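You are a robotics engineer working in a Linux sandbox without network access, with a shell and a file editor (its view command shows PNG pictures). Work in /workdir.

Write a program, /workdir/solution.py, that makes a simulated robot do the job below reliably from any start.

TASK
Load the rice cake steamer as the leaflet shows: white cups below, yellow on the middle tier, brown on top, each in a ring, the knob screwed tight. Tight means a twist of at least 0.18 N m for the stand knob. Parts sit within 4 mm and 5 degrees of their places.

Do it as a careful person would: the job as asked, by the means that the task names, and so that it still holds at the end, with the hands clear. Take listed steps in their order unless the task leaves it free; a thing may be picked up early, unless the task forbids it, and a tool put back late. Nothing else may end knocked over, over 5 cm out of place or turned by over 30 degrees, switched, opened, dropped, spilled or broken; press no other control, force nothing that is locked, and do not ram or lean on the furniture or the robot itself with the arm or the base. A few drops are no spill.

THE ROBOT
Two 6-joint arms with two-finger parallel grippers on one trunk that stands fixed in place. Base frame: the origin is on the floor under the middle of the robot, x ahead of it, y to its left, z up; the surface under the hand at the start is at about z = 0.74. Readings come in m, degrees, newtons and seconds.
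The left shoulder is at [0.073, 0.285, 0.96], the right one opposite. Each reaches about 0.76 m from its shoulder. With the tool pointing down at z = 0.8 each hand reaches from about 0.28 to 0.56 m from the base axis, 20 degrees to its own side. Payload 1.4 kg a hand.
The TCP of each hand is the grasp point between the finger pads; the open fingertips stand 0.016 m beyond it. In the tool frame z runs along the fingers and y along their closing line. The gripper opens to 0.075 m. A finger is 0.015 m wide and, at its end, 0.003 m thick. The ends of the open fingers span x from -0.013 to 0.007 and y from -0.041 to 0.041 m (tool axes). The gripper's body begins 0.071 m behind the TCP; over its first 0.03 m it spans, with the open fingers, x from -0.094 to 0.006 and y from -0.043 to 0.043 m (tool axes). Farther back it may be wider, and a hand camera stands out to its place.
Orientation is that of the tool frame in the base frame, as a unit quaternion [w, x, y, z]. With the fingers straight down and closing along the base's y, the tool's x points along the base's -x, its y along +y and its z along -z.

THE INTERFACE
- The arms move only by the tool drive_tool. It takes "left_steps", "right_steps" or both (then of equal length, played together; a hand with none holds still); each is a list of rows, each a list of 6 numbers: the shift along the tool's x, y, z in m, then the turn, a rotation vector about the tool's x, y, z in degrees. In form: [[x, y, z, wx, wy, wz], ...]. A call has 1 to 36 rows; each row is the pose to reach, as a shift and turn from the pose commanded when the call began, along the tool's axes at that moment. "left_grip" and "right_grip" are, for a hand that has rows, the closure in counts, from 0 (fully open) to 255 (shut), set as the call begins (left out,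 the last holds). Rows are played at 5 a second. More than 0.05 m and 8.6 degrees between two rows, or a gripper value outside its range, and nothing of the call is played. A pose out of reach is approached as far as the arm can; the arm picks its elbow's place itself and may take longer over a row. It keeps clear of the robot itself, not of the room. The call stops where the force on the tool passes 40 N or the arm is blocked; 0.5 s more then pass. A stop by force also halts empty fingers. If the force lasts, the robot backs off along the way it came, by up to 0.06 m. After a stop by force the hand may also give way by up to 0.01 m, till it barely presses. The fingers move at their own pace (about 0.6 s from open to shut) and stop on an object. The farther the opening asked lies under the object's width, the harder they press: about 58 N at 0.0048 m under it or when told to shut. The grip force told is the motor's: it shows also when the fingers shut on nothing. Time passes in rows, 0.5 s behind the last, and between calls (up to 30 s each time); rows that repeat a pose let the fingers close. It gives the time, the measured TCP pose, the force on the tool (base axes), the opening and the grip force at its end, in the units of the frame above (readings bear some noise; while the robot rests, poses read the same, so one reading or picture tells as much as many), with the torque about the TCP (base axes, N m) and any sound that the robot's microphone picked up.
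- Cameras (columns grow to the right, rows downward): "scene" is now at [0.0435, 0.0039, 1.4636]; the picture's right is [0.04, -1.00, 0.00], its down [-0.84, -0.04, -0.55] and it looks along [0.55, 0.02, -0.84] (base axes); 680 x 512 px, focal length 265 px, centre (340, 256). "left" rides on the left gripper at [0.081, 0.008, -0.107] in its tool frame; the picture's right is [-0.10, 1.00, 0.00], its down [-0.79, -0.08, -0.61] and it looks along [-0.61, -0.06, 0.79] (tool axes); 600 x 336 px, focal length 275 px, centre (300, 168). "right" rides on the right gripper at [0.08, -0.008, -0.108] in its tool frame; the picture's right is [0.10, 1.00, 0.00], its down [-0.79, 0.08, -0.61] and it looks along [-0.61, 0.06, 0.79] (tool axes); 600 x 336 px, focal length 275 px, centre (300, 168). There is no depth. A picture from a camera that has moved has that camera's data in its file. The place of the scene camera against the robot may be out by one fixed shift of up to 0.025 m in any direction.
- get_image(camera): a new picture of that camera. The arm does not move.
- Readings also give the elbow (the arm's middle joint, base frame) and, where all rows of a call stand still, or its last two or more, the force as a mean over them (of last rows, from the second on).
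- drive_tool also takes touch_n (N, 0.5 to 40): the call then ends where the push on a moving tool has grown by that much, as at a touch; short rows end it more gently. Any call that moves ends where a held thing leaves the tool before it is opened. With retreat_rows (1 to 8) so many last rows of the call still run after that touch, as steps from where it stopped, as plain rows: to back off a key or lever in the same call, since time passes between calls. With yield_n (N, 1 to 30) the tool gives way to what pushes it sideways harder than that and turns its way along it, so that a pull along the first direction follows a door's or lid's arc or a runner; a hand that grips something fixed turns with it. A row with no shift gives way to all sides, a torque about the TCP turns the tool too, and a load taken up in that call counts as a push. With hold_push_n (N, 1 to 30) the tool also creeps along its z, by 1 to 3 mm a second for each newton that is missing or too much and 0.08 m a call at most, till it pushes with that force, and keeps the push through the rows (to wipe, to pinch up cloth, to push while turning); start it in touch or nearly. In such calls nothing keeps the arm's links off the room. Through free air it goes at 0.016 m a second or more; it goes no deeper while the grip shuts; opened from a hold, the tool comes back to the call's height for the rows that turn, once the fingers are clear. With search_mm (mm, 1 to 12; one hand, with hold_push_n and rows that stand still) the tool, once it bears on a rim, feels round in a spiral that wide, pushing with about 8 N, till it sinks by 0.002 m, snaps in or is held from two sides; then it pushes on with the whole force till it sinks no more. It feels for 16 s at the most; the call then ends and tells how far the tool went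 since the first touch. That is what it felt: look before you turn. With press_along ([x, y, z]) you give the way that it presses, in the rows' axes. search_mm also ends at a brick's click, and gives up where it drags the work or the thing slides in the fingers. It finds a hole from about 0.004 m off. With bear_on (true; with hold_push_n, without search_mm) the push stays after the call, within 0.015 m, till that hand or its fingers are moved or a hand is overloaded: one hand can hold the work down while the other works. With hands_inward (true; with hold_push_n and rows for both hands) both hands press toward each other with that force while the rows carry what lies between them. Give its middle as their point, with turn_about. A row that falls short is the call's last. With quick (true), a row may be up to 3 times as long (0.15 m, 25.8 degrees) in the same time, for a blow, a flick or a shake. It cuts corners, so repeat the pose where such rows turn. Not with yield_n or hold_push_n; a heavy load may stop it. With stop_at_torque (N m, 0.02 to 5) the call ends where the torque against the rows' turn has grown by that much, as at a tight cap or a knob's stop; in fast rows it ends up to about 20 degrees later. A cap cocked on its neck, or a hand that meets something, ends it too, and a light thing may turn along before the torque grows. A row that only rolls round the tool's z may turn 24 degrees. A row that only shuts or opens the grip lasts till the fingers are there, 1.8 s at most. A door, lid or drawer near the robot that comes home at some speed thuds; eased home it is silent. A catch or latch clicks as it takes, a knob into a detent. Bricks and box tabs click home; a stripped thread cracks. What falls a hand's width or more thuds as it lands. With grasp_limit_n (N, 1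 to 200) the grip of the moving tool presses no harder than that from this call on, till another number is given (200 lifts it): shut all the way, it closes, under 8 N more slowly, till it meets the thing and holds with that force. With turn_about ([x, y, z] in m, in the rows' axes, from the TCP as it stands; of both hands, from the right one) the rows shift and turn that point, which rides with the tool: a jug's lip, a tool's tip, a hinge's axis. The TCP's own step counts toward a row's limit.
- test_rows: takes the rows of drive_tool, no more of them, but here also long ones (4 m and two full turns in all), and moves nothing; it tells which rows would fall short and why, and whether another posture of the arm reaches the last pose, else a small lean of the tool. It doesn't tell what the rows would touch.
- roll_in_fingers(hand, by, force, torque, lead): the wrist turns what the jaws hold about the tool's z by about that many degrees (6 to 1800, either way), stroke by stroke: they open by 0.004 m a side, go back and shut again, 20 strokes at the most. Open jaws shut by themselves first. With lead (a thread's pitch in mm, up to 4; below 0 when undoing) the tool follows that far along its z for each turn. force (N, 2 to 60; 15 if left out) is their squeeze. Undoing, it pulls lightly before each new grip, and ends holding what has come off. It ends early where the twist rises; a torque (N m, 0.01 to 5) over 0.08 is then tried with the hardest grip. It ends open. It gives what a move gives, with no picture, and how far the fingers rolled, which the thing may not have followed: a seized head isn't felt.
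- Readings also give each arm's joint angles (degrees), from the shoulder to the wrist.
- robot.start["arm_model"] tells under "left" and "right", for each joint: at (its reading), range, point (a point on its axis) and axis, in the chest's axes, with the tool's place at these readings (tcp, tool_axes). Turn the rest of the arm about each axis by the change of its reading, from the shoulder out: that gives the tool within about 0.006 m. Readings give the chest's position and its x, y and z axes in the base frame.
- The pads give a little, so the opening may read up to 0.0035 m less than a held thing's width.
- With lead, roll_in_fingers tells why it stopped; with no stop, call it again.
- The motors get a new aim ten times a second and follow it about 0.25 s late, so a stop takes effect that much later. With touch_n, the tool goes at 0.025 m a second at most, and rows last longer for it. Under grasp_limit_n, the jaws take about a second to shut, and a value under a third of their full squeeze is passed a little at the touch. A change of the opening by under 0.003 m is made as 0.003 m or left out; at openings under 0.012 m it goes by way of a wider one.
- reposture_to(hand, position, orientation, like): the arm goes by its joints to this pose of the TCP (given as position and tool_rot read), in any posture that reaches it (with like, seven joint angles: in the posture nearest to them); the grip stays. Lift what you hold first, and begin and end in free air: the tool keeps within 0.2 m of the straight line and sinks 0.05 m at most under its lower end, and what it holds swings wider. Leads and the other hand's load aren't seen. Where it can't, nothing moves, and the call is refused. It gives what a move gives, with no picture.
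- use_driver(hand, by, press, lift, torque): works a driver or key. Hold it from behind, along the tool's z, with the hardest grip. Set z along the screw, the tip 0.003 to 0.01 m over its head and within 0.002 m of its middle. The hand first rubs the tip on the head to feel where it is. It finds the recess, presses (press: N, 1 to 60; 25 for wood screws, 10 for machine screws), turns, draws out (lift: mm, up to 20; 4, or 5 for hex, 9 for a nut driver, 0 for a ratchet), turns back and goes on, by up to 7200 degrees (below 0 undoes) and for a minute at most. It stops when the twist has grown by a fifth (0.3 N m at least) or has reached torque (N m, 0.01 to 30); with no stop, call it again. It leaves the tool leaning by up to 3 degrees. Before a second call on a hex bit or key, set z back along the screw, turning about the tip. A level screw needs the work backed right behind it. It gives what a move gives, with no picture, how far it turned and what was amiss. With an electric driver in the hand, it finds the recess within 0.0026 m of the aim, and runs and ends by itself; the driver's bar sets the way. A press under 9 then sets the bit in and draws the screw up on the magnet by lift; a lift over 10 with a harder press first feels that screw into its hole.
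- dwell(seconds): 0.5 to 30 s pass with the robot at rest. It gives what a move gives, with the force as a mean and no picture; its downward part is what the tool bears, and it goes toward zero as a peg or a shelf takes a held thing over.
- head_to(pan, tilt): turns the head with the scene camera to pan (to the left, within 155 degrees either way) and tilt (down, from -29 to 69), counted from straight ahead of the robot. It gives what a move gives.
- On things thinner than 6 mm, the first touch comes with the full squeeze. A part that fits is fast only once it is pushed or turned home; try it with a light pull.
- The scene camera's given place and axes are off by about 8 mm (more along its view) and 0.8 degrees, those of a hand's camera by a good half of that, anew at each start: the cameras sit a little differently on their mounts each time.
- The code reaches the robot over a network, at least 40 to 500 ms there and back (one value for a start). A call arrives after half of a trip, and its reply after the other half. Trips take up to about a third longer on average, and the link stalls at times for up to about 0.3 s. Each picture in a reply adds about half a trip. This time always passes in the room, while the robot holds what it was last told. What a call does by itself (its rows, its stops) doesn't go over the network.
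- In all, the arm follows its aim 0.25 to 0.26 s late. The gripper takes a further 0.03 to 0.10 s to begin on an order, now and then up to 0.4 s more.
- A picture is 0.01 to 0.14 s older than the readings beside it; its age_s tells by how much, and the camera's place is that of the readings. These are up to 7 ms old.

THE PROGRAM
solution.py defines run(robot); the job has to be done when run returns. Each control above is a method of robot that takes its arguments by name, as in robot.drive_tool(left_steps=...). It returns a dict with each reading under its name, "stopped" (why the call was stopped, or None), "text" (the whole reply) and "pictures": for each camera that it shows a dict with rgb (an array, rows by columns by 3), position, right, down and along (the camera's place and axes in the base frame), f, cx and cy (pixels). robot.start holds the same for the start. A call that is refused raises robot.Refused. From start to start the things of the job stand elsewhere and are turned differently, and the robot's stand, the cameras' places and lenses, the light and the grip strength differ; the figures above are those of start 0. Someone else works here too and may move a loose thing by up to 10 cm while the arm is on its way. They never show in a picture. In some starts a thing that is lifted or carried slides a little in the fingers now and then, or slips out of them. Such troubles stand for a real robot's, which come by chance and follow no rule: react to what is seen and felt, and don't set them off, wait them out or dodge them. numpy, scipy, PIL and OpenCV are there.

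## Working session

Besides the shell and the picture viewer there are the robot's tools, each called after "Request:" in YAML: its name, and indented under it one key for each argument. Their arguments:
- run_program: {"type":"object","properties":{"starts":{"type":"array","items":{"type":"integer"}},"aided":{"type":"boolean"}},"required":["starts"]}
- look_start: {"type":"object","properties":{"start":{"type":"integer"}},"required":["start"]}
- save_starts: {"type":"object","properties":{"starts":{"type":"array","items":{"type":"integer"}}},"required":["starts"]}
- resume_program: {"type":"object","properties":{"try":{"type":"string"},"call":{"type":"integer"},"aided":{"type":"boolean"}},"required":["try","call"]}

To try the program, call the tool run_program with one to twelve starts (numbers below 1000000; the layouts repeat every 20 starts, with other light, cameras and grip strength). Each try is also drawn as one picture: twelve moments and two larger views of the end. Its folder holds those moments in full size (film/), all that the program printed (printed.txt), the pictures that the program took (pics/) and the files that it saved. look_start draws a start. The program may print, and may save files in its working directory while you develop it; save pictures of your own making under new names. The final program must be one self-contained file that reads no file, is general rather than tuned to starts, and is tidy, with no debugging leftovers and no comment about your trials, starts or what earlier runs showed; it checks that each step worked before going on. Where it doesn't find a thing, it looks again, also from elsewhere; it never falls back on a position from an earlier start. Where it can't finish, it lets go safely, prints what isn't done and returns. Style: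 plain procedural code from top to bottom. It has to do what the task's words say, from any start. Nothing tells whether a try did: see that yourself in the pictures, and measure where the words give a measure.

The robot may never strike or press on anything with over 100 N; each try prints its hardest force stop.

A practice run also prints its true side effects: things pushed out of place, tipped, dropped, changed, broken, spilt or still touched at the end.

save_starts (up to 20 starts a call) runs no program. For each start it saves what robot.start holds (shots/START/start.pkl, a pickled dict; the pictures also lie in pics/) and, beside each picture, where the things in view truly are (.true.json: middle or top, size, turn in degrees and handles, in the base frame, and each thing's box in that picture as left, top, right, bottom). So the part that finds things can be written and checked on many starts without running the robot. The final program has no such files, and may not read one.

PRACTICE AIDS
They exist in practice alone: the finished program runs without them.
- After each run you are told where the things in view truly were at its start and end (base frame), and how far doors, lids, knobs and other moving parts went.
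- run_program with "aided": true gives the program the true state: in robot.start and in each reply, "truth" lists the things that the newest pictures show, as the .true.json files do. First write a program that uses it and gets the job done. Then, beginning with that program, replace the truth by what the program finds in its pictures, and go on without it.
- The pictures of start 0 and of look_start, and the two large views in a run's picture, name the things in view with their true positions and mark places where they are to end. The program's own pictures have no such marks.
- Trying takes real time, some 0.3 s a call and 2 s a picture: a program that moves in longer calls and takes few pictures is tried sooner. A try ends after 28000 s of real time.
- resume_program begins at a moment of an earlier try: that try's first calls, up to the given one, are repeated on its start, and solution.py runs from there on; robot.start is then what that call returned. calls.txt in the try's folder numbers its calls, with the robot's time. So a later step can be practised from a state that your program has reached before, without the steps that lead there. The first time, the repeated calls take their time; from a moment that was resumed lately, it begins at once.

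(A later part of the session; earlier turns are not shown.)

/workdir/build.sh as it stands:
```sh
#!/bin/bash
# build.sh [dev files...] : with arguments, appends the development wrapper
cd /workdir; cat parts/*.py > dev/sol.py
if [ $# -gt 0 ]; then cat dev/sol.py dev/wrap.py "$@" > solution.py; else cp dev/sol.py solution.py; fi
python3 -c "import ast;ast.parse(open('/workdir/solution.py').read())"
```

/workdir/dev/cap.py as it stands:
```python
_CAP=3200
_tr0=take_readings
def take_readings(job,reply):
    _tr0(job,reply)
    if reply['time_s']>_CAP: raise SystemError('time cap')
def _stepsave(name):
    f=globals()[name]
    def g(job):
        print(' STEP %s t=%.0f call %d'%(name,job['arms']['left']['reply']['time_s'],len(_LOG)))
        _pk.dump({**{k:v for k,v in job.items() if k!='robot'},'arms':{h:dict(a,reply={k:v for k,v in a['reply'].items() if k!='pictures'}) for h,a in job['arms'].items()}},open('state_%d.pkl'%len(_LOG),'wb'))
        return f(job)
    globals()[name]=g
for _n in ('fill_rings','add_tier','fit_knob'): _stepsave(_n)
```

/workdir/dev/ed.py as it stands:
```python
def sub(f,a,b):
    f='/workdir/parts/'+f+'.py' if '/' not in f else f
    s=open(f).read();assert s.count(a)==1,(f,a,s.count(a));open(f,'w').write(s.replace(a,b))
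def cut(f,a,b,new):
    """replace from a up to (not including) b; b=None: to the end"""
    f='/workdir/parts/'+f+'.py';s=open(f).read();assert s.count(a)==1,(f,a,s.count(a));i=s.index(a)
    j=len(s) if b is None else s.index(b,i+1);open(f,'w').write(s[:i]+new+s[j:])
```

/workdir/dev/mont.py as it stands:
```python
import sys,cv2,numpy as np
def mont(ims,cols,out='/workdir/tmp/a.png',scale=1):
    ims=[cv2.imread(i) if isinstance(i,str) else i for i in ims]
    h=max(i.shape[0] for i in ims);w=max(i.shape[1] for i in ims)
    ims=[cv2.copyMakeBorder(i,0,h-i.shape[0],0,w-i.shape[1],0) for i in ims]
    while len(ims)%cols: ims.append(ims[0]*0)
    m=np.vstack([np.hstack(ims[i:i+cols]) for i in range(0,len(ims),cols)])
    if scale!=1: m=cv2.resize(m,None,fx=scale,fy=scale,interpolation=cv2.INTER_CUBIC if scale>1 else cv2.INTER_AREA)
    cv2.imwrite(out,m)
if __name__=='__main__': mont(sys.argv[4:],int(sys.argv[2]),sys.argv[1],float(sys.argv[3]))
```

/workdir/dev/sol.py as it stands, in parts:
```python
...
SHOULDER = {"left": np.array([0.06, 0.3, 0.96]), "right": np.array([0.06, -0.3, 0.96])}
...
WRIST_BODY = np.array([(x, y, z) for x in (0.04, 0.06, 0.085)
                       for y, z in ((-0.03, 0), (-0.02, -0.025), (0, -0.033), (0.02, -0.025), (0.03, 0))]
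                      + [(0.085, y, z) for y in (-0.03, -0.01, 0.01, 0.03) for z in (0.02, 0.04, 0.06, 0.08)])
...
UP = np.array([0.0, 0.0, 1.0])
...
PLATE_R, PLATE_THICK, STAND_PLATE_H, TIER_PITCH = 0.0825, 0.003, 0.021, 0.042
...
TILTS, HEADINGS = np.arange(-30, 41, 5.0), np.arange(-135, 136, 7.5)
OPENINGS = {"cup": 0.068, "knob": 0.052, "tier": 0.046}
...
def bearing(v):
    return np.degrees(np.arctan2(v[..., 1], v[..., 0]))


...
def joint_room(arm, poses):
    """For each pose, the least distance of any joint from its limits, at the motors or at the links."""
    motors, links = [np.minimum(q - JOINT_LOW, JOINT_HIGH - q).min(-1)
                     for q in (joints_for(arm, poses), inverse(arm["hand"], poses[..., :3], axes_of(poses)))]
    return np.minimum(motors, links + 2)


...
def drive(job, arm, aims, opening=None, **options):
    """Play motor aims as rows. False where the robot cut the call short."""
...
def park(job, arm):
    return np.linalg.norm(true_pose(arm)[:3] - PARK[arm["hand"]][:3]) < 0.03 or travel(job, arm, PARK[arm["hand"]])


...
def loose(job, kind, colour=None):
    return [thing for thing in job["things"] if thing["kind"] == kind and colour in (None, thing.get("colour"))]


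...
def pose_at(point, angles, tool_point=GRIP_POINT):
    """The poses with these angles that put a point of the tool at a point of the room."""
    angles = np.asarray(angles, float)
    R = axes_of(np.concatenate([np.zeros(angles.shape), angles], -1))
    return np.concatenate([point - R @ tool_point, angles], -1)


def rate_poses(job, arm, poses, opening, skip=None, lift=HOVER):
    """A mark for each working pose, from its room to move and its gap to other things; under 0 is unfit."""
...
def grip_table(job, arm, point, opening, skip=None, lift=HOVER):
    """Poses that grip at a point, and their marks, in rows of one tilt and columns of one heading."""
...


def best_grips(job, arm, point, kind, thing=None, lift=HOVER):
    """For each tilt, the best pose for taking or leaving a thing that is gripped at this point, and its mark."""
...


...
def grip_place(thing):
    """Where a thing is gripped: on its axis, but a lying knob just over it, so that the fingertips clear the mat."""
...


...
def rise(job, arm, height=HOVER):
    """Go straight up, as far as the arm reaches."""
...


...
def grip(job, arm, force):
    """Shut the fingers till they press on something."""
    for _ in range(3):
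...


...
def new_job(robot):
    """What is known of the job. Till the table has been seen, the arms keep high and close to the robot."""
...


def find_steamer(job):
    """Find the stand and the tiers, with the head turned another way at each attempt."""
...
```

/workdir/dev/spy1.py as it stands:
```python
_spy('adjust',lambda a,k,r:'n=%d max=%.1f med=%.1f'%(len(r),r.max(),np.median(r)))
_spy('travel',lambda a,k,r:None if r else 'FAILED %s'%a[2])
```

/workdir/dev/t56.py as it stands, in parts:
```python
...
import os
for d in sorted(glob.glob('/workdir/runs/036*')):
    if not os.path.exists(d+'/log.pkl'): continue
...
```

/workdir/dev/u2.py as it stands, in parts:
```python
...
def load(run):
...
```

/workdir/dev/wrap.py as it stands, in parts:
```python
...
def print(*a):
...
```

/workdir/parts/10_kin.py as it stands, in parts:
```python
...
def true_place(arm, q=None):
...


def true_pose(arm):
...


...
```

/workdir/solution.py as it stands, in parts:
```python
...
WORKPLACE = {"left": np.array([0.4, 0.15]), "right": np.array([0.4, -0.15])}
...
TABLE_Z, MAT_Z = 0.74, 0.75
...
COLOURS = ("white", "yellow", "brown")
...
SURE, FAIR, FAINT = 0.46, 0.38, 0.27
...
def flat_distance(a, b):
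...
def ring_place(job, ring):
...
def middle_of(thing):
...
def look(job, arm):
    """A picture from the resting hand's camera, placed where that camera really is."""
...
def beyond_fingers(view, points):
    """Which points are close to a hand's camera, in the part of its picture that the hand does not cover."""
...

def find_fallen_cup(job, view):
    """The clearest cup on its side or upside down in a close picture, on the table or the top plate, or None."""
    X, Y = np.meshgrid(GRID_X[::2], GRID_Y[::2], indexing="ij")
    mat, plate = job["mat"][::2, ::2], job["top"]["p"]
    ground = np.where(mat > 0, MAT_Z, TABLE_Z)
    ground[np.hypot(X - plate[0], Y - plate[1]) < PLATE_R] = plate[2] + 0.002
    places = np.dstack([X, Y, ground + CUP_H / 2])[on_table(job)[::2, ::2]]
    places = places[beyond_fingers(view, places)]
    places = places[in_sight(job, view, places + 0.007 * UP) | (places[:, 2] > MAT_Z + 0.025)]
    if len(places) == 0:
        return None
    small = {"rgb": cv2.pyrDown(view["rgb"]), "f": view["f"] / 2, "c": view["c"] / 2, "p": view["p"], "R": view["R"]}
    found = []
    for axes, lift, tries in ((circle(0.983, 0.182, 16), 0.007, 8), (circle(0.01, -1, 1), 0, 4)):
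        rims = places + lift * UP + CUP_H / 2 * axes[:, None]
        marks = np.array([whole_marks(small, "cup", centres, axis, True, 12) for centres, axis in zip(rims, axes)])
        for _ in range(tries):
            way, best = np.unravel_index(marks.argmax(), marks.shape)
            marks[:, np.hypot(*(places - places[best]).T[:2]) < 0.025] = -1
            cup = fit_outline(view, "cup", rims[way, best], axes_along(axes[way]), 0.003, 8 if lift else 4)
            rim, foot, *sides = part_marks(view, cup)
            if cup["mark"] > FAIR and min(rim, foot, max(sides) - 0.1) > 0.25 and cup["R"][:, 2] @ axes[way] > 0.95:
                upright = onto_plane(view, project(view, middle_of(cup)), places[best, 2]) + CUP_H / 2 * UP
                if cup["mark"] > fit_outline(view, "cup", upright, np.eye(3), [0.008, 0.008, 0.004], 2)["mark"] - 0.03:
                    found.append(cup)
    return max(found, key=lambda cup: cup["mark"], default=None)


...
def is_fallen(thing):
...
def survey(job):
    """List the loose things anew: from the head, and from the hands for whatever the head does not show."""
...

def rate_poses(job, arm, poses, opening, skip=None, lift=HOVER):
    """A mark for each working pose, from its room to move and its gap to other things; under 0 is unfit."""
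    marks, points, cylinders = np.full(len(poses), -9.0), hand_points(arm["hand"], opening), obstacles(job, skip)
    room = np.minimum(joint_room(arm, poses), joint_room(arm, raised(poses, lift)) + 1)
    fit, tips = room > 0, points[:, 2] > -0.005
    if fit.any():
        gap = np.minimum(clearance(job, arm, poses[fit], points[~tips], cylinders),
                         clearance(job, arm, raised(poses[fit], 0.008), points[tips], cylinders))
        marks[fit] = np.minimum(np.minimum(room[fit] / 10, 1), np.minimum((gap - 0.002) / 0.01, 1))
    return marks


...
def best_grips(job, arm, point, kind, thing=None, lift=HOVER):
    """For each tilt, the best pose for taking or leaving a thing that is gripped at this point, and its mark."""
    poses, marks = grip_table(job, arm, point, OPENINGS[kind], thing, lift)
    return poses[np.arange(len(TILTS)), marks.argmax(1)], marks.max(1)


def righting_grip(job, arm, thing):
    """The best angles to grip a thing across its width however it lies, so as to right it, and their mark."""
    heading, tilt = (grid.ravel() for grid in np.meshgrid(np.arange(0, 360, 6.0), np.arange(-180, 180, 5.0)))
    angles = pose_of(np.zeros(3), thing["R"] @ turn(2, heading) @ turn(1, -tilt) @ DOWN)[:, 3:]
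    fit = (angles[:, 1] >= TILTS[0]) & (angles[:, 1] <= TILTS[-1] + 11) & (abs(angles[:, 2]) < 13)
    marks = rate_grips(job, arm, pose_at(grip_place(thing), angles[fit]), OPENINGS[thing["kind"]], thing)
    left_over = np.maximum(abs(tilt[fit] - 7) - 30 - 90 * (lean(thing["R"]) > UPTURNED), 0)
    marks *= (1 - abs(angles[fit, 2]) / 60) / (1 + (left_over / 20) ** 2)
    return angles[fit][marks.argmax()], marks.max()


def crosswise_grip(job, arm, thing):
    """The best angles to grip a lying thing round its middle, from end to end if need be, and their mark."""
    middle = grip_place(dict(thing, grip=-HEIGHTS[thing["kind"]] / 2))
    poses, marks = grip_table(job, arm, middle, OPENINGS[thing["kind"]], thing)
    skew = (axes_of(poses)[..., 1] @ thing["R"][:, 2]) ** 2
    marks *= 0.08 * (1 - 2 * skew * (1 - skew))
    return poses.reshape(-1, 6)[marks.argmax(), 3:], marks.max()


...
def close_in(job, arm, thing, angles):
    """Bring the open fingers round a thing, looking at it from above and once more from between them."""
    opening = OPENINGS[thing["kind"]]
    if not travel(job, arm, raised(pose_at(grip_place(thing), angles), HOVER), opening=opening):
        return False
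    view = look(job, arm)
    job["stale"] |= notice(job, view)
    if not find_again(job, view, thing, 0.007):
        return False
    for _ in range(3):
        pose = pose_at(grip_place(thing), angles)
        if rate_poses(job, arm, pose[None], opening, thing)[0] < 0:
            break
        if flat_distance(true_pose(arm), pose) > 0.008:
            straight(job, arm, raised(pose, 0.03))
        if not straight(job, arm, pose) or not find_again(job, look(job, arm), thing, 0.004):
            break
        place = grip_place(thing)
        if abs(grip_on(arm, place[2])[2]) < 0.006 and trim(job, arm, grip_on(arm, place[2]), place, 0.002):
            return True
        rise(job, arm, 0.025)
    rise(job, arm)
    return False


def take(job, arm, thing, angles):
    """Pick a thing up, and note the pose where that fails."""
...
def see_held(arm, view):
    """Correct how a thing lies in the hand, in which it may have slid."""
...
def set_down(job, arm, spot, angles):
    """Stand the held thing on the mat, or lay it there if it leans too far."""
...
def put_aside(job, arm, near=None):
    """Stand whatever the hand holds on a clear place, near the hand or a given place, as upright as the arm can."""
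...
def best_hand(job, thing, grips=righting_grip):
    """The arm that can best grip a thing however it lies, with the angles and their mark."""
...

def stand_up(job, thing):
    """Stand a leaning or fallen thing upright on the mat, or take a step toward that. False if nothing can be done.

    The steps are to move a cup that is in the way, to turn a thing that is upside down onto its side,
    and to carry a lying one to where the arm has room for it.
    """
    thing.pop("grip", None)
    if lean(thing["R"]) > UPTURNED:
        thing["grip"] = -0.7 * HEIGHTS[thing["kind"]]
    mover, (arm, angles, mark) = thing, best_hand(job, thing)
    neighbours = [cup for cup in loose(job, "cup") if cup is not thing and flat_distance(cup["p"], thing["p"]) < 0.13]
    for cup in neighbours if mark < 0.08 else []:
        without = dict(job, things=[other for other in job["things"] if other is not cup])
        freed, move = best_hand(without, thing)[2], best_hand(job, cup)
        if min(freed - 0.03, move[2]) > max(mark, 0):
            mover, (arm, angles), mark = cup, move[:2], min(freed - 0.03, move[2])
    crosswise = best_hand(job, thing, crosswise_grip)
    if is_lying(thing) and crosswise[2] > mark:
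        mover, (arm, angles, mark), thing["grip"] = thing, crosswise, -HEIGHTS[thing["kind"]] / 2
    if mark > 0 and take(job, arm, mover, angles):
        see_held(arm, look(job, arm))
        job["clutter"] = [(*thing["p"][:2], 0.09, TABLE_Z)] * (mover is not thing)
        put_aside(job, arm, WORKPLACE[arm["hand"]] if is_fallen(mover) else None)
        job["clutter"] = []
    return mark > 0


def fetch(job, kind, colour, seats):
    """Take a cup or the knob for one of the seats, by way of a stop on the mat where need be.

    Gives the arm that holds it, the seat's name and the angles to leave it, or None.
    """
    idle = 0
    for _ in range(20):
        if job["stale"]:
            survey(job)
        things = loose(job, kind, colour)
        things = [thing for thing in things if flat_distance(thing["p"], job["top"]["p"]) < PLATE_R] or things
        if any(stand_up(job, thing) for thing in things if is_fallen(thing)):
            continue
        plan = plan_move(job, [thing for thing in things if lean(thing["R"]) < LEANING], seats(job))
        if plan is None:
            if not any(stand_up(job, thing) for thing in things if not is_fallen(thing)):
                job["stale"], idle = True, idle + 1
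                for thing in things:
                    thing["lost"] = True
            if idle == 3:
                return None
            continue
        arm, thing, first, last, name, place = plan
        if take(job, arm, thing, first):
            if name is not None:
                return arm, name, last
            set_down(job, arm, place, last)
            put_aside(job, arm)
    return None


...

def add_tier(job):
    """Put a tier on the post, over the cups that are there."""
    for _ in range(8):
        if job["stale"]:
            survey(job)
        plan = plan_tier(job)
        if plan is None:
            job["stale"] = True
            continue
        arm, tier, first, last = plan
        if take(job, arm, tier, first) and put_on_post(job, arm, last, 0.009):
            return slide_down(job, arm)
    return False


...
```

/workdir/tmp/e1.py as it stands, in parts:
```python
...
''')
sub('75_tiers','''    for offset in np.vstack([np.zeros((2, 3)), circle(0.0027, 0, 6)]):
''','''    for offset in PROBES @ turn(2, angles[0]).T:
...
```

View /workdir/runs/043_start151/film.png

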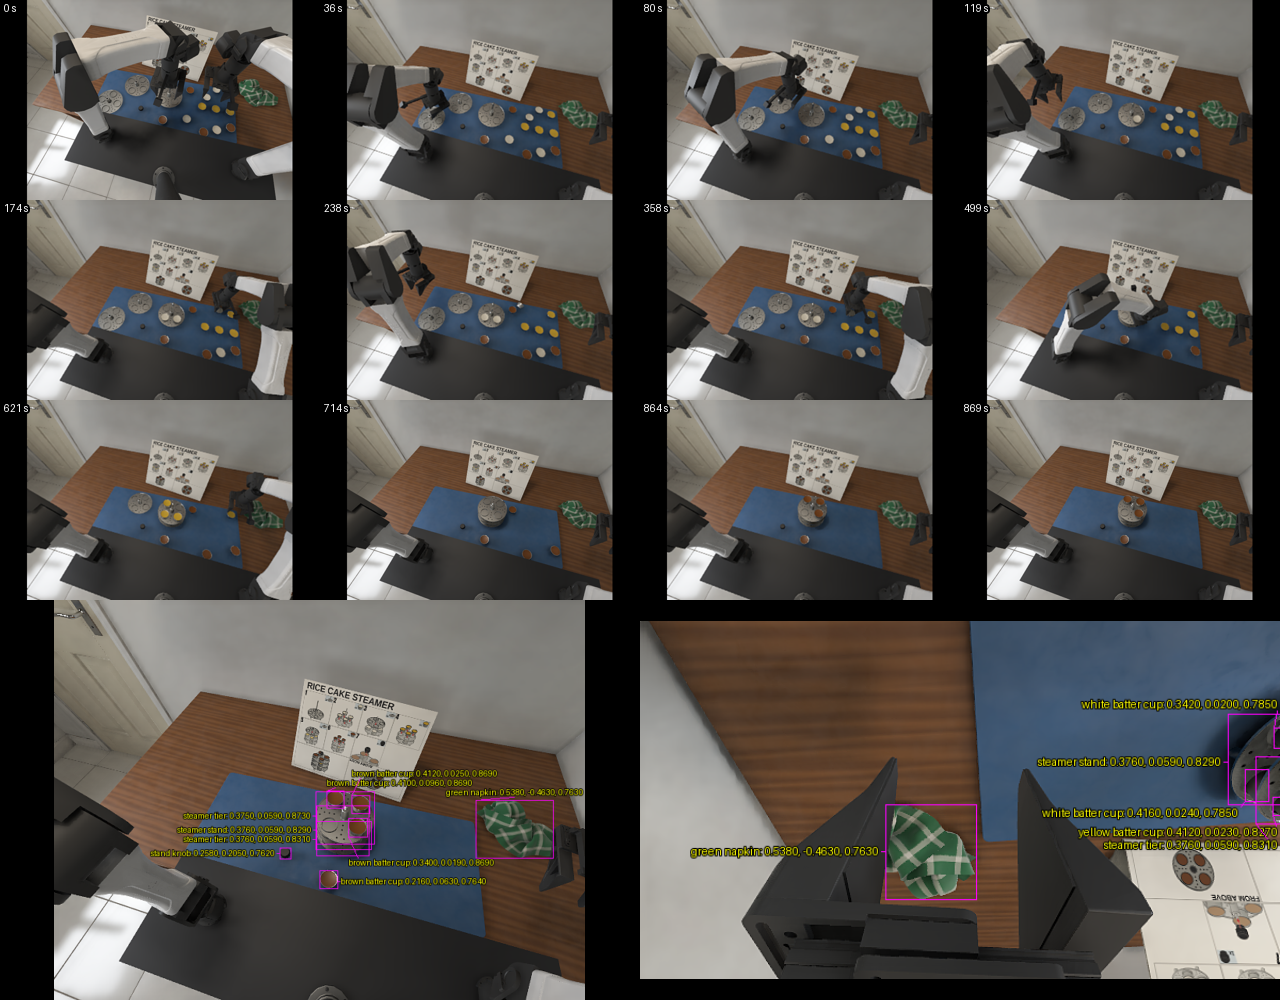

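```bash
cd /workdir; grep -v 'trim True\|sink\|see_top True\|check_ring True\|see_again  True\|stops so far' runs/043_start151/debug.txt | head -75 | cut -c1-220; cat > dev/t86.py <<'EOF'
from u2 import *
import sol
L=load('043_start151');job=pickle.loads(L['end']);job['mat']=L['mat']
print(job['top']['p'],job['filled'],[(t['kind'],t['p']) for t in job['things']])
cup=loose(job,'cup')[0]
full=sol.WRIST_BODY.copy()
for name,W in (('new',full),('old',full[:15])):
    sol.WRIST_BODY=W
    for h,arm in job['arms'].items():
        poses,marks=grip_table(job,arm,grip_place(cup),OPENINGS['cup'],cup)
        o=np.argsort(-marks.ravel())[:4]
        print(name,h,[(poses.reshape(-1,6)[i,3:5].round(),round(marks.ravel()[i],3),round(float(joint_room(arm,poses.reshape(-1,6)[i])),1)) for i in o])
EOF
cd dev; python3 t86.py
```

```text
  [41] adjust n=22 max=3.8 med=1.3 (2.0s)
  [42] calibrate True (4.8s)
 STEP fill_rings t=70 call 42
  [43] notice fresh [(None, array([0.258, 0.206]))] missing [] (2.8s)
  [43] survey True n=15 missing [] (2.8s)
  [43] plan_move left white [ 0.252 -0.068  0.778] take [-62.   5.] leave [-82.   5.] ring 2 (0.6s)
  [57] see_again held True 0.59 [ 0.1 -0.9 -1.8] lean 0.9
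  [66] plan_move right white [ 0.415 -0.168  0.778] take [20.  5.] leave [92.  5.] ring 1 (0.4s)
  [81] see_again held True 0.69 [-0.2  0.9 -0.9] lean 0.5
  [90] plan_move right white [ 0.482 -0.223  0.778] take [18.  5.] leave [5. 5.] ring 3 (0.2s)
  [101] drive_tool stopped in row 10 (right hand): the held thing left the tool; the commanded pose is now the measured one ['stopped in row 10 (right hand): the held thing left the tool; the commanded pose is now the me
  [101] travel FAILED [0.4114 0.0246 0.8341 4.8285 5.     0.    ] (0.0s)
  [101] put_in_ring FAILED (0.0s)
  [104] notice fresh [(None, array([0.257, 0.206]))] missing ['white'] (2.8s)
  [108] find_fallen_cup 0.40 [0.345 0.011 0.79 ] dir 152 lean 175 (0.8s)
  [108] survey True n=13 missing [] (5.1s)
  [108] righting_grip left [0.344 0.012 0.776] lean 175 -> [-125.  -29.   -6.] 0.14 (0.1s)
  [108] righting_grip right [0.344 0.012 0.776] lean 175 -> [52. 49.  8.] 0.11 (0.1s)
  [108] crosswise_grip left -> [-83.   0.   0.] 0.044 (0.1s)
  [108] crosswise_grip right -> [-72. -10.  -0.] 0.030 (0.1s)
  [129] take FAILED (1.7s)
  [134] notice fresh [(None, array([0.257, 0.206]))] missing ['white'] (2.6s)
  [145] find_fallen_cup 0.43 [ 0.433 -0.068  0.771] dir 65 lean 81 (0.9s)
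  [149] find_fallen_cup 0.55 [0.337 0.09  0.791] dir -90 lean 174 (0.8s)
  [149] survey True n=13 missing [] (13.3s)
  [149] righting_grip left [ 0.439 -0.055  0.773] lean 81 -> [-114.   31.   -1.] 0.17 (0.0s)
  [149] righting_grip right [ 0.439 -0.055  0.773] lean 81 -> [66.  4.  7.] 0.13 (0.0s)
  [149] crosswise_grip left -> [-30.  15.   0.] 0.069 (0.0s)
  [149] crosswise_grip right -> [62.  5.  0.] 0.077 (0.0s)
  [153] straight True off [-2.1  2.2  5.3] room 22.0 (0.0s)
  [155] see_again  False 0.25 [-0.5 -1.4 -0.2] lean 75.9
  [156] take FAILED (1.9s)
  [160] notice fresh [(None, array([0.258, 0.206]))] missing ['white'] (2.8s)
  [163] find_fallen_cup 0.49 [ 0.481 -0.105  0.771] dir -31 lean 76 (0.9s)
  [163] survey True n=14 missing [] (5.5s)
  [163] righting_grip left [ 0.492 -0.112  0.774] lean 76 -> [-31.  34.   1.] 0.05 (0.0s)
  [163] righting_grip right [ 0.492 -0.112  0.774] lean 76 -> [-30.   4.   7.] 0.13 (0.0s)
  [163] crosswise_grip left -> [-29.  30.   0.] 0.065 (0.0s)
  [163] crosswise_grip right -> [-28.   5.   0.] 0.075 (0.0s)
  [175] see_again held True 0.46 [-0.1  0.3 -0.5] lean 76.1
  [180] set_down [ 0.432 -0.168  0.75 ] [-48.  40.   0.] lean 39
  [180] plan_move right white [ 0.429 -0.169  0.778] take [20.  5.] leave [5. 5.] ring 3 (0.3s)
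  [193] see_again held True 0.52 [-1.  -0.2  0.7] lean 1.1
  [200] plan_move right white [ 0.228 -0.234  0.778] take [-46.  -5.] leave [37. -5.] ring None (0.2s)
  [215] set_down [ 0.36  -0.072  0.75 ] [37. -5. -0.] lean 1
  [215] plan_move left white [ 0.358 -0.074  0.778] take [-51.   5.] leave [-0.  5.] ring 0 (0.2s)
  [231] see_again held True 0.51 [-0.2  0.3  0.4] lean 0.8
  [241] check_ring None 0.57 [-0.7 -1.  -0.2] lean 3.9 (0.0s)
  [244] fill_rings True (46.9s)
 STEP add_tier t=454 call 244
  [244] plan_tier left [0.262 0.413 0.753] take [-16. -25.] leave [-142.  -25.] (0.1s)
  [258] see_again held True 13.00 [-0.5 -0.5 -0.2] lean 0.7
  [268] see_again held True 13.00 [-0. -0. -0.] lean 2.3
  [268] feel_for_post True (0.3s)
  [277] slide_down True (0.1s)
 STEP fill_rings t=507 call 277
  [277] plan_move right yellow [ 0.35  -0.149  0.778] take [28. 10.] leave [100.  10.] ring 2 (0.4s)
  [293] see_again held True 0.72 [-0.3  0.5 -0.5] lean 0.6
  [301] plan_move right yellow [ 0.352 -0.227  0.778] take [14. 20.] leave [49. 20.] ring 3 (0.2s)
  [314] see_again held True 0.56 [-0.2  0.7 -0.1] lean 2.6
  [321] plan_move right yellow [ 0.354 -0.308  0.779] take [-1. 20.] leave [49. 20.] ring 1 (0.1s)
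  [334] see_again held True 0.57 [ 1.5  2.5 -2.9] lean 0.3
  [342] plan_move right yellow [ 0.471 -0.297  0.778] take [ 0. 10.] leave [-32.  10.] ring 0 (0.1s)
  [355] see_again held True 0.59 [ 1.  -0.1 -2.1] lean 1.2
  [369] check_ring None 0.70 [-1.  -1.1 -1. ] lean 4.9 (0.1s)
  [372] fill_rings True (6.8s)
 STEP add_tier t=667 call 372
  [372] plan_tier left [0.415 0.281 0.753] take [-11.  10.] leave [-30.  10.] (0.1s)
  [385] see_again held True 16.00 [ 0.2 -0.1 -0.1] lean 0.8
  [390] see_again held True 16.00 [-0.  0.  0.] lean 1.9
  [390] feel_for_post True (0.2s)
  [399] slide_down True (0.1s)
 STEP fill_rings t=708 call 399
  [399] righting_grip left [0.337 0.088 0.777] lean 174 -> [-36.   4.  -5.] -0.33 (0.0s)
  [399] righting_grip right [0.337 0.088 0.777] lean 174 -> [144.  -4.   5.] -0.26 (0.0s)
[0.3749 0.0596 0.8552] [2, 0, 3] [('cup', array([0.2144, 0.0618, 0.7782])), ('knob', array([0.2575, 0.2059, 0.7752]))]
new left [(array([ 63., -30.]), np.float64(-0.057), 20.0), (array([-65., -30.]), np.float64(-0.163), 13.6), (array([ 63., -25.]), np.float64(-0.247), 17.5), (array([-65., -25.]), np.float64(-0.342), 20.0)]
new right [(array([-61., -20.]), np.float64(-0.364), 1.4), (array([-61., -30.]), np.float64(-0.369), 3.4), (array([-61., -25.]), np.float64(-0.371), 2.5), (array([ 59., -15.]), np.float64(-0.49), 8.9)]
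old left [(array([ 63., -30.]), np.float64(-0.057), 20.0), (array([-65., -30.]), np.float64(-0.163), 13.6), (array([ 63., -25.]), np.float64(-0.247), 17.5), (array([-65., -25.]), np.float64(-0.342), 20.0)]
old right [(array([-61., -20.]), np.float64(-0.364), 1.4), (array([-61., -30.]), np.float64(-0.369), 3.4), (array([-61., -25.]), np.float64(-0.371), 2.5), (array([ 59., -15.]), np.float64(-0.49), 8.9)]
```

```bash
cd /workdir; awk -F'[][]' '$2>=104 && $2<=163' runs/043_start151/debug.txt | cut -c1-200; cd dev; cat t69.py; python3 t69.py 043_start151 108 113 145 149 155 163; cd ..; ls runs | grep -E "start(11|31|51|71|91|111|131)$"
```

```text
  [104] see_top True [2.3 1.3 1.3] 0.1
  [104] notice fresh [(None, array([0.257, 0.206]))] missing ['white'] (2.8s)
  [108] find_fallen_cup 0.40 [0.345 0.011 0.79 ] dir 152 lean 175 (0.8s)
  [108] survey True n=13 missing [] (5.1s)
  [108] righting_grip left [0.344 0.012 0.776] lean 175 -> [-125.  -29.   -6.] 0.14 (0.1s)
  [108] righting_grip right [0.344 0.012 0.776] lean 175 -> [52. 49.  8.] 0.11 (0.1s)
  [108] crosswise_grip left -> [-83.   0.   0.] 0.044 (0.1s)
  [108] crosswise_grip right -> [-72. -10.  -0.] 0.030 (0.1s)
  [116] see_again  True 0.53 [-0.7  6.8 10.8] lean 176.4
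  [121] see_again  True 0.68 [2.8 2.9 8.7] lean 172.1
  [125] see_again  True 0.67 [1.  0.7 0.8] lean 170.6
  [125] trim True n=0 from [-1.1 -0.7] z 0.0 to [-1.1 -0.7]
  [129] take FAILED (1.7s)
  [134] see_top True [-2.9  0.2  0.8] -1.9
  [134] notice fresh [(None, array([0.257, 0.206]))] missing ['white'] (2.6s)
  [145] find_fallen_cup 0.43 [ 0.433 -0.068  0.771] dir 65 lean 81 (0.9s)
  [149] find_fallen_cup 0.55 [0.337 0.09  0.791] dir -90 lean 174 (0.8s)
  [149] survey True n=13 missing [] (13.3s)
  [149] righting_grip left [ 0.439 -0.055  0.773] lean 81 -> [-114.   31.   -1.] 0.17 (0.0s)
  [149] righting_grip right [ 0.439 -0.055  0.773] lean 81 -> [66.  4.  7.] 0.13 (0.0s)
  [149] crosswise_grip left -> [-30.  15.   0.] 0.069 (0.0s)
  [149] crosswise_grip right -> [62.  5.  0.] 0.077 (0.0s)
  [152] see_again  True 0.38 [ 1.7 -3.1 -8.1] lean 76.2
  [153] straight True off [-2.1  2.2  5.3] room 22.0 (0.0s)
  [155] see_again  False 0.25 [-0.5 -1.4 -0.2] lean 75.9
  [156] take FAILED (1.9s)
  [160] see_top True [-0.3 -0.   0.5] 0.0
  [160] notice fresh [(None, array([0.258, 0.206]))] missing ['white'] (2.8s)
  [163] find_fallen_cup 0.49 [ 0.481 -0.105  0.771] dir -31 lean 76 (0.9s)
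  [163] survey True n=14 missing [] (5.5s)
  [163] righting_grip left [ 0.492 -0.112  0.774] lean 76 -> [-31.  34.   1.] 0.05 (0.0s)
  [163] righting_grip right [ 0.492 -0.112  0.774] lean 76 -> [-30.   4.   7.] 0.13 (0.0s)
  [163] crosswise_grip left -> [-29.  30.   0.] 0.065 (0.0s)
  [163] crosswise_grip right -> [-28.   5.   0.] 0.075 (0.0s)
from u2 import *
from plot import grid
L=load(sys.argv[1]);ims=[]
for c in map(int,sys.argv[2:]):
    while L['log'][c-1][0]!='get_image': c+=1
    v,job=entry_view(L,c-1);im=bgr(v)
    if im.shape[0]>400: im=cv2.resize(im[40:420],(600,336))
    cv2.putText(im,'%d'%c,(5,15),0,0.5,(0,255,255));ims.append(im)
grid(ims,3)
028_start51
034_start71
039_start51
040_start51
041_start51
042_start51
```

View /workdir/tmp/a.png

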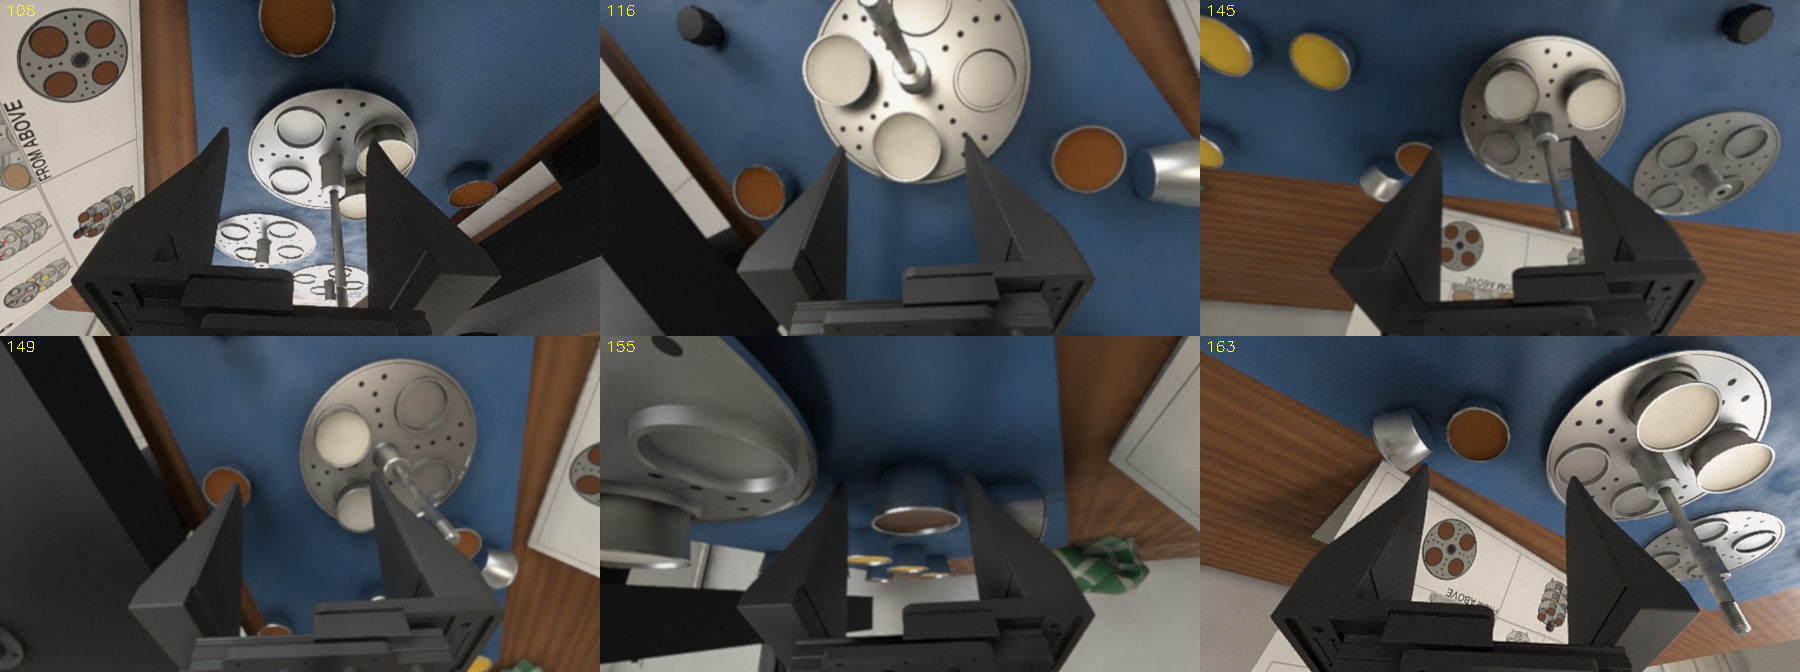

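```bash
cd /workdir/dev; cat > t87.py <<'EOF'
from u2 import *
import sol,os
for r in ('028_start51','034_start71','043_start151'):
    L=load(r);T=L['start'].get('truth',[])
    print(r,[(t['name'][:5],t['centre'][:2]) for t in T if 'brown' in t['name'] or 'stand' in t['name']])
L=load('043_start151');job=pickle.loads(L['end']);job['mat']=L['mat']
cup=loose(job,'cup')[0]
for lev,filled in ((0,[]),(0,[0,1,2,3]),(1,[]),(1,[0,1,2,3]),(2,[]),(2,[0,1,2,3])):
    j=dict(job,top=dict(job['top'],p=job['top']['p']-UP*TIER_PITCH*(2-lev)),filled=filled)
    print(lev,filled,[round(best_grips(j,a,grip_place(cup),'cup',cup)[1].max(),2) for a in job['arms'].values()])
for op in (0.068,0.06):
  for side in (-20,-15,-10,-5,0,5,10,15,20):
    out=[]
    for h,arm in job['arms'].items():
        tilt, heading = np.meshgrid(np.arange(-50,51,5.), HEADINGS, indexing="ij")
        point=grip_place(cup)
        poses = pose_at(point, np.dstack([bearing(point - SHOULDER[arm["hand"]]) + heading, tilt, 0 * tilt+side])).reshape(-1,6)
        m=rate_poses(job,arm,poses,op,cup);out.append((h,round(m.max(),2),poses[m.argmax(),3:].round()))
    print(op,side,out)
EOF
python3 t87.py
```

```text
028_start51 [('steam', [0.378, 0.058]), ('brown', [0.259, -0.309]), ('brown', [0.216, 0.063]), ('brown', [0.443, -0.064]), ('brown', [0.201, -0.167]), ('stand', [0.258, 0.205])]
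034_start71 [('steam', [0.378, 0.058]), ('brown', [0.259, -0.309]), ('brown', [0.216, 0.063]), ('brown', [0.443, -0.064]), ('brown', [0.201, -0.167]), ('stand', [0.258, 0.205])]
043_start151 [('steam', [0.378, 0.058]), ('brown', [0.259, -0.308]), ('brown', [0.216, 0.063]), ('brown', [0.443, -0.064]), ('brown', [0.201, -0.167]), ('stand', [0.258, 0.205])]
0 [] [np.float64(0.8), np.float64(0.77)]
0 [0, 1, 2, 3] [np.float64(0.55), np.float64(0.75)]
1 [] [np.float64(0.26), np.float64(0.26)]
1 [0, 1, 2, 3] [np.float64(0.09), np.float64(0.09)]
2 [] [np.float64(-0.06), np.float64(-0.36)]
2 [0, 1, 2, 3] [np.float64(-0.16), np.float64(-0.36)]
0.068 -20 [('left', np.float64(0.01), array([-95., -25., -20.])), ('right', np.float64(-0.85), array([ 29.,   0., -20.]))]
0.068 -15 [('left', np.float64(0.19), array([-87., -25., -15.])), ('right', np.float64(-0.95), array([149.,  50., -15.]))]
0.068 -10 [('left', np.float64(0.11), array([ 55., -45., -10.])), ('right', np.float64(-0.82), array([ -1.,   5., -10.]))]
0.068 -5 [('left', np.float64(0.02), array([-72., -35.,  -5.])), ('right', np.float64(-0.75), array([134.,  50.,  -5.]))]
0.068 0 [('left', np.float64(0.01), array([-65., -35.,   0.])), ('right', np.float64(-0.36), array([-61., -20.,   0.]))]
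0.068 5 [('left', np.float64(0.05), array([ 70., -45.,   5.])), ('right', np.float64(-0.19), array([-61., -35.,   5.]))]
0.068 10 [('left', np.float64(0.1), array([ 78., -45.,  10.])), ('right', np.float64(-0.11), array([104.,  50.,  10.]))]
0.068 15 [('left', np.float64(-0.09), array([ 78., -10.,  15.])), ('right', np.float64(0.17), array([97., 50., 15.]))]
0.068 20 [('left', np.float64(-0.66), array([-155.,   50.,   20.])), ('right', np.float64(0.04), array([89., 50., 20.]))]
0.06 -20 [('left', np.float64(0.19), array([-87.,  40., -20.])), ('right', np.float64(-0.71), array([149.,  50., -20.]))]
0.06 -15 [('left', np.float64(0.4), array([-87., -30., -15.])), ('right', np.float64(-0.73), array([149.,  45., -15.]))]
0.06 -10 [('left', np.float64(0.39), array([-80., -30., -10.])), ('right', np.float64(-0.75), array([134.,  50., -10.]))]
0.06 -5 [('left', np.float64(0.32), array([ 63., -45.,  -5.])), ('right', np.float64(-0.47), array([127.,  50.,  -5.]))]
0.06 0 [('left', np.float64(0.3), array([ 63., -30.,   0.])), ('right', np.float64(0.03), array([-61., -20.,   0.]))]
0.06 5 [('left', np.float64(0.34), array([ 70., -30.,   5.])), ('right', np.float64(0.02), array([-61., -35.,   5.]))]
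0.06 10 [('left', np.float64(0.47), array([ 78., -30.,  10.])), ('right', np.float64(0.26), array([104.,  50.,  10.]))]
0.06 15 [('left', np.float64(-0.09), array([-50., -30.,  15.])), ('right', np.float64(0.46), array([89., 25., 15.]))]
0.06 20 [('left', np.float64(-0.57), array([-50., -30.,  20.])), ('right', np.float64(0.28), array([82., 50., 20.]))]
```

```bash
cd /workdir; cat > tmp/p.py <<'EOF'
import sys
sys.path.insert(0,'/workdir/dev')
from ed import *
# fallen-cup search keeps off known cups
sub('55_find','''    places = places[beyond_fingers(view, places)]
    places = places[in_sight''','''    places = places[beyond_fingers(view, places)]
    for known in known_cups(job):
        places = places[np.hypot(*(places - known).T[:2]) > 0.034]
    places = places[in_sight''')
sub('55_find','''def find_fallen_cup(job, view):''','''def known_cups(job):
    """Where cups stand that cannot be fallen ones mistaken: those in the rings, and those that show a strong colour."""
    coloured = [cup for colour in COLOURS[1:] for cup in loose(job, "cup", colour)]
    standing = [cup["p"] for cup in coloured if not cup.get("lost") and not is_fallen(cup)]
    return standing + [ring_place(job, ring) for ring in job["filled"]]


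def find_fallen_cup(job, view):''')
sub('55_find','''            if cup["mark"] > FAIR and min(rim, foot, max(sides) - 0.1) > 0.25 and cup["R"][:, 2] @ axes[way] > 0.95:
''','''            whole = cup["mark"] > FAIR and min(rim, foot, max(sides) - 0.1) > 0.25
            alone = all(flat_distance(middle_of(cup), known) > 0.03 for known in known_cups(job))
            if whole and alone and cup["R"][:, 2] @ axes[way] > 0.95:
''')
# narrower opening in cramped places
sub('60_plan','''def rate_poses(''','''def opening_for(thing):
    """How wide the fingers open to take a thing: less than usual where it stands in a cramped place."""
    return OPENINGS[thing["kind"]] - 0.008 * thing.get("cramped", False)


def rate_poses(''')
sub('60_plan','''grip_table(job, arm, point, OPENINGS[kind], thing, lift)''','''grip_table(job, arm, point, opening_for(thing) if thing else OPENINGS[kind], thing, lift)''')
sub('60_plan','''angles[fit]), OPENINGS[thing["kind"]], thing)''','''angles[fit]), opening_for(thing), thing)''')
sub('60_plan','''middle, OPENINGS[thing["kind"]], thing)''','''middle, opening_for(thing), thing)''')
sub('70_cups','''    opening = OPENINGS[thing["kind"]]
    if not travel''','''    opening = opening_for(thing)
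    if not travel''')
sub('70_cups','''        if plan is None:
            if not any(stand_up(job, thing) for thing in things if not is_fallen(thing)):
                job["stale"], idle = True, idle + 1
                for thing in things:
                    thing["lost"] = True
            if idle == 3:
                return None
            continue
        arm, thing, first, last, name, place = plan
        if take(job, arm, thing, first):
            if name is not None:
                return arm, name, last
            set_down(job, arm, place, last)
            put_aside(job, arm)
    return None
''','''        if plan is not None:
            arm, thing, first, last, name, place = plan
            if take(job, arm, thing, first):
                if name is not None:
                    return arm, name, last
                set_down(job, arm, place, last)
                put_aside(job, arm)
        elif not any(stand_up(job, thing) for thing in things if not is_fallen(thing)):
            stuck = all(thing.get("cramped") for thing in things)
            for thing in things:
                thing.update(cramped=True, lost=stuck)
            job["stale"], idle = stuck, idle + stuck
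            if idle == 3:
                break
    return None
''')
sub('70_cups','''    for _ in range(20):
        if job["stale"]:''','''    for _ in range(24):
        if job["stale"]:''')
sub('70_cups','''    if mark > 0 and take(job, arm, mover, angles):
        see_held(arm, look(job, arm))
        job["clutter"] = [(*thing["p"][:2], 0.09, TABLE_Z)] * (mover is not thing)
        put_aside(job, arm, WORKPLACE[arm["hand"]] if is_fallen(mover) else None)
        job["clutter"] = []
    return mark > 0
''','''    if mark > 0:
        carry_off(job, arm, mover, angles, [(*thing["p"][:2], 0.09)] * (mover is not thing), is_fallen(mover))
    return mark > 0
''')
sub('70_cups','''def stand_up(job, thing):''','''def carry_off(job, arm, thing, angles, shunned, to_workplace):
    """Take a thing and stand it on the mat outside some circles (x, y, radius), close by or where the arm works best."""
    if take(job, arm, thing, angles):
        see_held(arm, look(job, arm))
        job["clutter"] = [(*area, TABLE_Z) for area in shunned]
        put_aside(job, arm, WORKPLACE[arm["hand"]] if to_workplace else None)
        job["clutter"] = []


def stand_up(job, thing):''')
sub('75_tiers','''def add_tier(job):
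    """Put a tier on the post, over the cups that are there."""
    for _ in range(8):
        if job["stale"]:
            survey(job)
''','''def hemmed_in(job):
    """A cup or the knob that can be taken now but hardly once the stand has grown: (arm, thing, angles), or None."""
    for thing in loose(job, "cup") + loose(job, "knob"):
        level = COLOURS.index(thing["colour"]) if thing["kind"] == "cup" else 2
        grown = dict(job["top"], p=job["top"]["p"] + UP * TIER_PITCH * (level - job["level"]))
        later = best_hand(dict(job, top=grown), thing)[2]
        arm, angles, mark = best_hand(job, thing)
        if later < 0.15 and mark > max(later + 0.1, 0):
            return arm, thing, angles
    return None


def make_room(job):
    """Move things away that would be hemmed in by the stand."""
    for _ in range(4):
        if job["stale"]:
            survey(job)
        move = hemmed_in(job)
        if move is None:
            break
        carry_off(job, *move, [(*job["top"]["p"][:2], 0.14)], True)


def add_tier(job):
    """Put a tier on the post, over the cups that are there."""
    make_room(job)
    for _ in range(8):
        if job["stale"]:
            survey(job)
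''')
EOF
python3 tmp/p.py; ./build.sh; python3 tmp/chk.py; awk 'length>120 {print NR": "$0}' solution.py; cd dev; cat > t88.py <<'EOF'
from u2 import *
import os,re
seen=set()
for d in sorted(glob.glob('/workdir/runs/043*'))+sorted(glob.glob('/workdir/runs/038*'))+sorted(glob.glob('/workdir/runs/037*'))+sorted(glob.glob('/workdir/runs/036*'))+sorted(glob.glob('/workdir/runs/035*'))+sorted(glob.glob('/workdir/runs/034*')):
    n=int(d.split('start')[1])%20
    if n in seen or not os.path.exists(d+'/debug.txt'): continue
    calls=re.findall(r'STEP add_tier t=\d+ call (\d+)',open(d+'/debug.txt').read())
    if len(calls)<2: continue
    seen.add(n)
    for c in calls:
        job=pickle.load(open(d+'/state_%s.pkl'%c,'rb'));job.setdefault('front',(1,0.2));out=[]
        for thing in loose(job, "cup") + loose(job, "knob"):
            level = COLOURS.index(thing["colour"]) if thing["kind"] == "cup" else 2
            grown = dict(job["top"], p=job["top"]["p"] + UP * TIER_PITCH * (level - job["level"]))
            later = best_hand(dict(job, top=grown), thing)[2]
            now=best_hand(job,thing)[2]
            if later<0.45: out.append('%s %s now %.2f later %.2f'%(thing.get('colour') or 'knob',thing['p'][:2].round(2),now,later))
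        print(os.path.basename(d),n,job['level'],out)
EOF
python3 t88.py
```

```text
unused run
reset_aim unused local None
lines 2259 max 121
1847:     """Take a thing and stand it on the mat outside some circles (x, y, radius), close by or where the arm works best."""
043_start140 0 0 []
043_start140 0 1 []
043_start141 1 0 ['brown [0.56 0.06] now 0.86 later 0.39']
043_start141 1 1 ['brown [0.56 0.06] now 0.48 later 0.43']
043_start142 2 0 []
043_start142 2 1 []
043_start143 3 0 []
043_start143 3 1 []
043_start144 4 0 []
043_start144 4 1 []
043_start145 5 0 []
043_start145 5 1 []
043_start146 6 0 ['brown [0.64 0.05] now 0.45 later 0.34']
043_start146 6 1 ['brown [0.64 0.05] now 0.40 later 0.34']
043_start147 7 0 []
043_start147 7 1 []
043_start148 8 0 []
043_start148 8 1 []
043_start149 9 0 ['knob [0.22 0.07] now 0.75 later 0.29']
043_start149 9 1 ['knob [0.22 0.07] now 0.34 later 0.29']
043_start150 10 0 []
043_start150 10 1 []
043_start151 11 0 ['brown [0.34 0.09] now -0.05 later -0.27', 'brown [0.21 0.06] now 0.54 later -0.18']
043_start151 11 1 ['brown [0.34 0.09] now -0.27 later -0.27', 'brown [0.21 0.06] now 0.10 later -0.21']
038_start115 15 0 ['brown [ 0.69 -0.27] now 0.10 later 0.10']
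038_start115 15 1 ['brown [ 0.69 -0.27] now 0.11 later 0.11']
038_start117 17 0 ['brown [ 0.66 -0.07] now 0.35 later 0.35']
038_start117 17 1 ['brown [ 0.66 -0.07] now 0.36 later 0.36']
038_start74 14 0 []
038_start74 14 1 []
038_start78 18 0 []
038_start78 18 1 []
034_start72 12 0 []
034_start72 12 1 []
034_start73 13 0 []
034_start73 13 1 []
034_start76 16 0 []
034_start76 16 1 []
034_start79 19 0 []
034_start79 19 1 []
```

```bash
cd /workdir; python3 - <<'EOF'
import sys
sys.path.insert(0,'/workdir/dev')
from ed import *
sub('70_cups','''"""Take a thing and stand it on the mat outside some circles (x, y, radius), close by or where the arm works best."""''','''"""Take a thing and stand it on the mat outside some circles (x, y, radius), near by or where the arm is free."""''')
EOF
cat > dev/e19.py <<'EOF'
_CAP=700
_DROP=[]
_fo=follow
def _tt(arm): return [(t['name'][:9],t['centre'],t['tilt']) for t in arm['reply'].get('truth',[]) if 'tier' in t['name'] or t.get('tilt',0)>5]
def follow(job,arm,path,opening=None,**o):
    if _DROP and arm['held'] is not None and arm['held']['kind']=='tier':
        P=true_place(arm,np.asarray(path))[0]
        d=np.hypot(*(P-true_place(arm)[0]).T[:2])
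        if d.max()>0.1:
            k=int(np.argmax(d>_DROP.pop()*d.max()))
            _fo(job,arm,path[:k+1]);drive(job,arm,[arm['aim']]*3,opening=0.035);rise(job,arm,0.01);grip(job,arm,30)
            print('drop',len(_LOG),true_pose(arm).round(3),_tt(arm));arm['aim_known']=False
            return False
    return _fo(job,arm,path,opening,**o)
def dev_main(robot):
    job=new_job(robot)
    print('cal',find_steamer(job));survey(job)
    job['level']=0
    rng=np.random.default_rng(int(abs(job['top']['p'][0])*1e6))
    global cups_left
    cups_left=lambda job,colour:4
    for n in range(2):
        _DROP[:]=[rng.uniform(0.15,0.55)]
        print('share',_DROP)
        ok=add_tier(job);print('tier',n,ok,len(_LOG))
        if not ok: break
    for arm in job['arms'].values(): put_aside(job,arm);park(job,arm)
EOF
./build.sh dev/spy1.py dev/spy2.py dev/cap.py dev/e19.py
```

```text
(no output)
```

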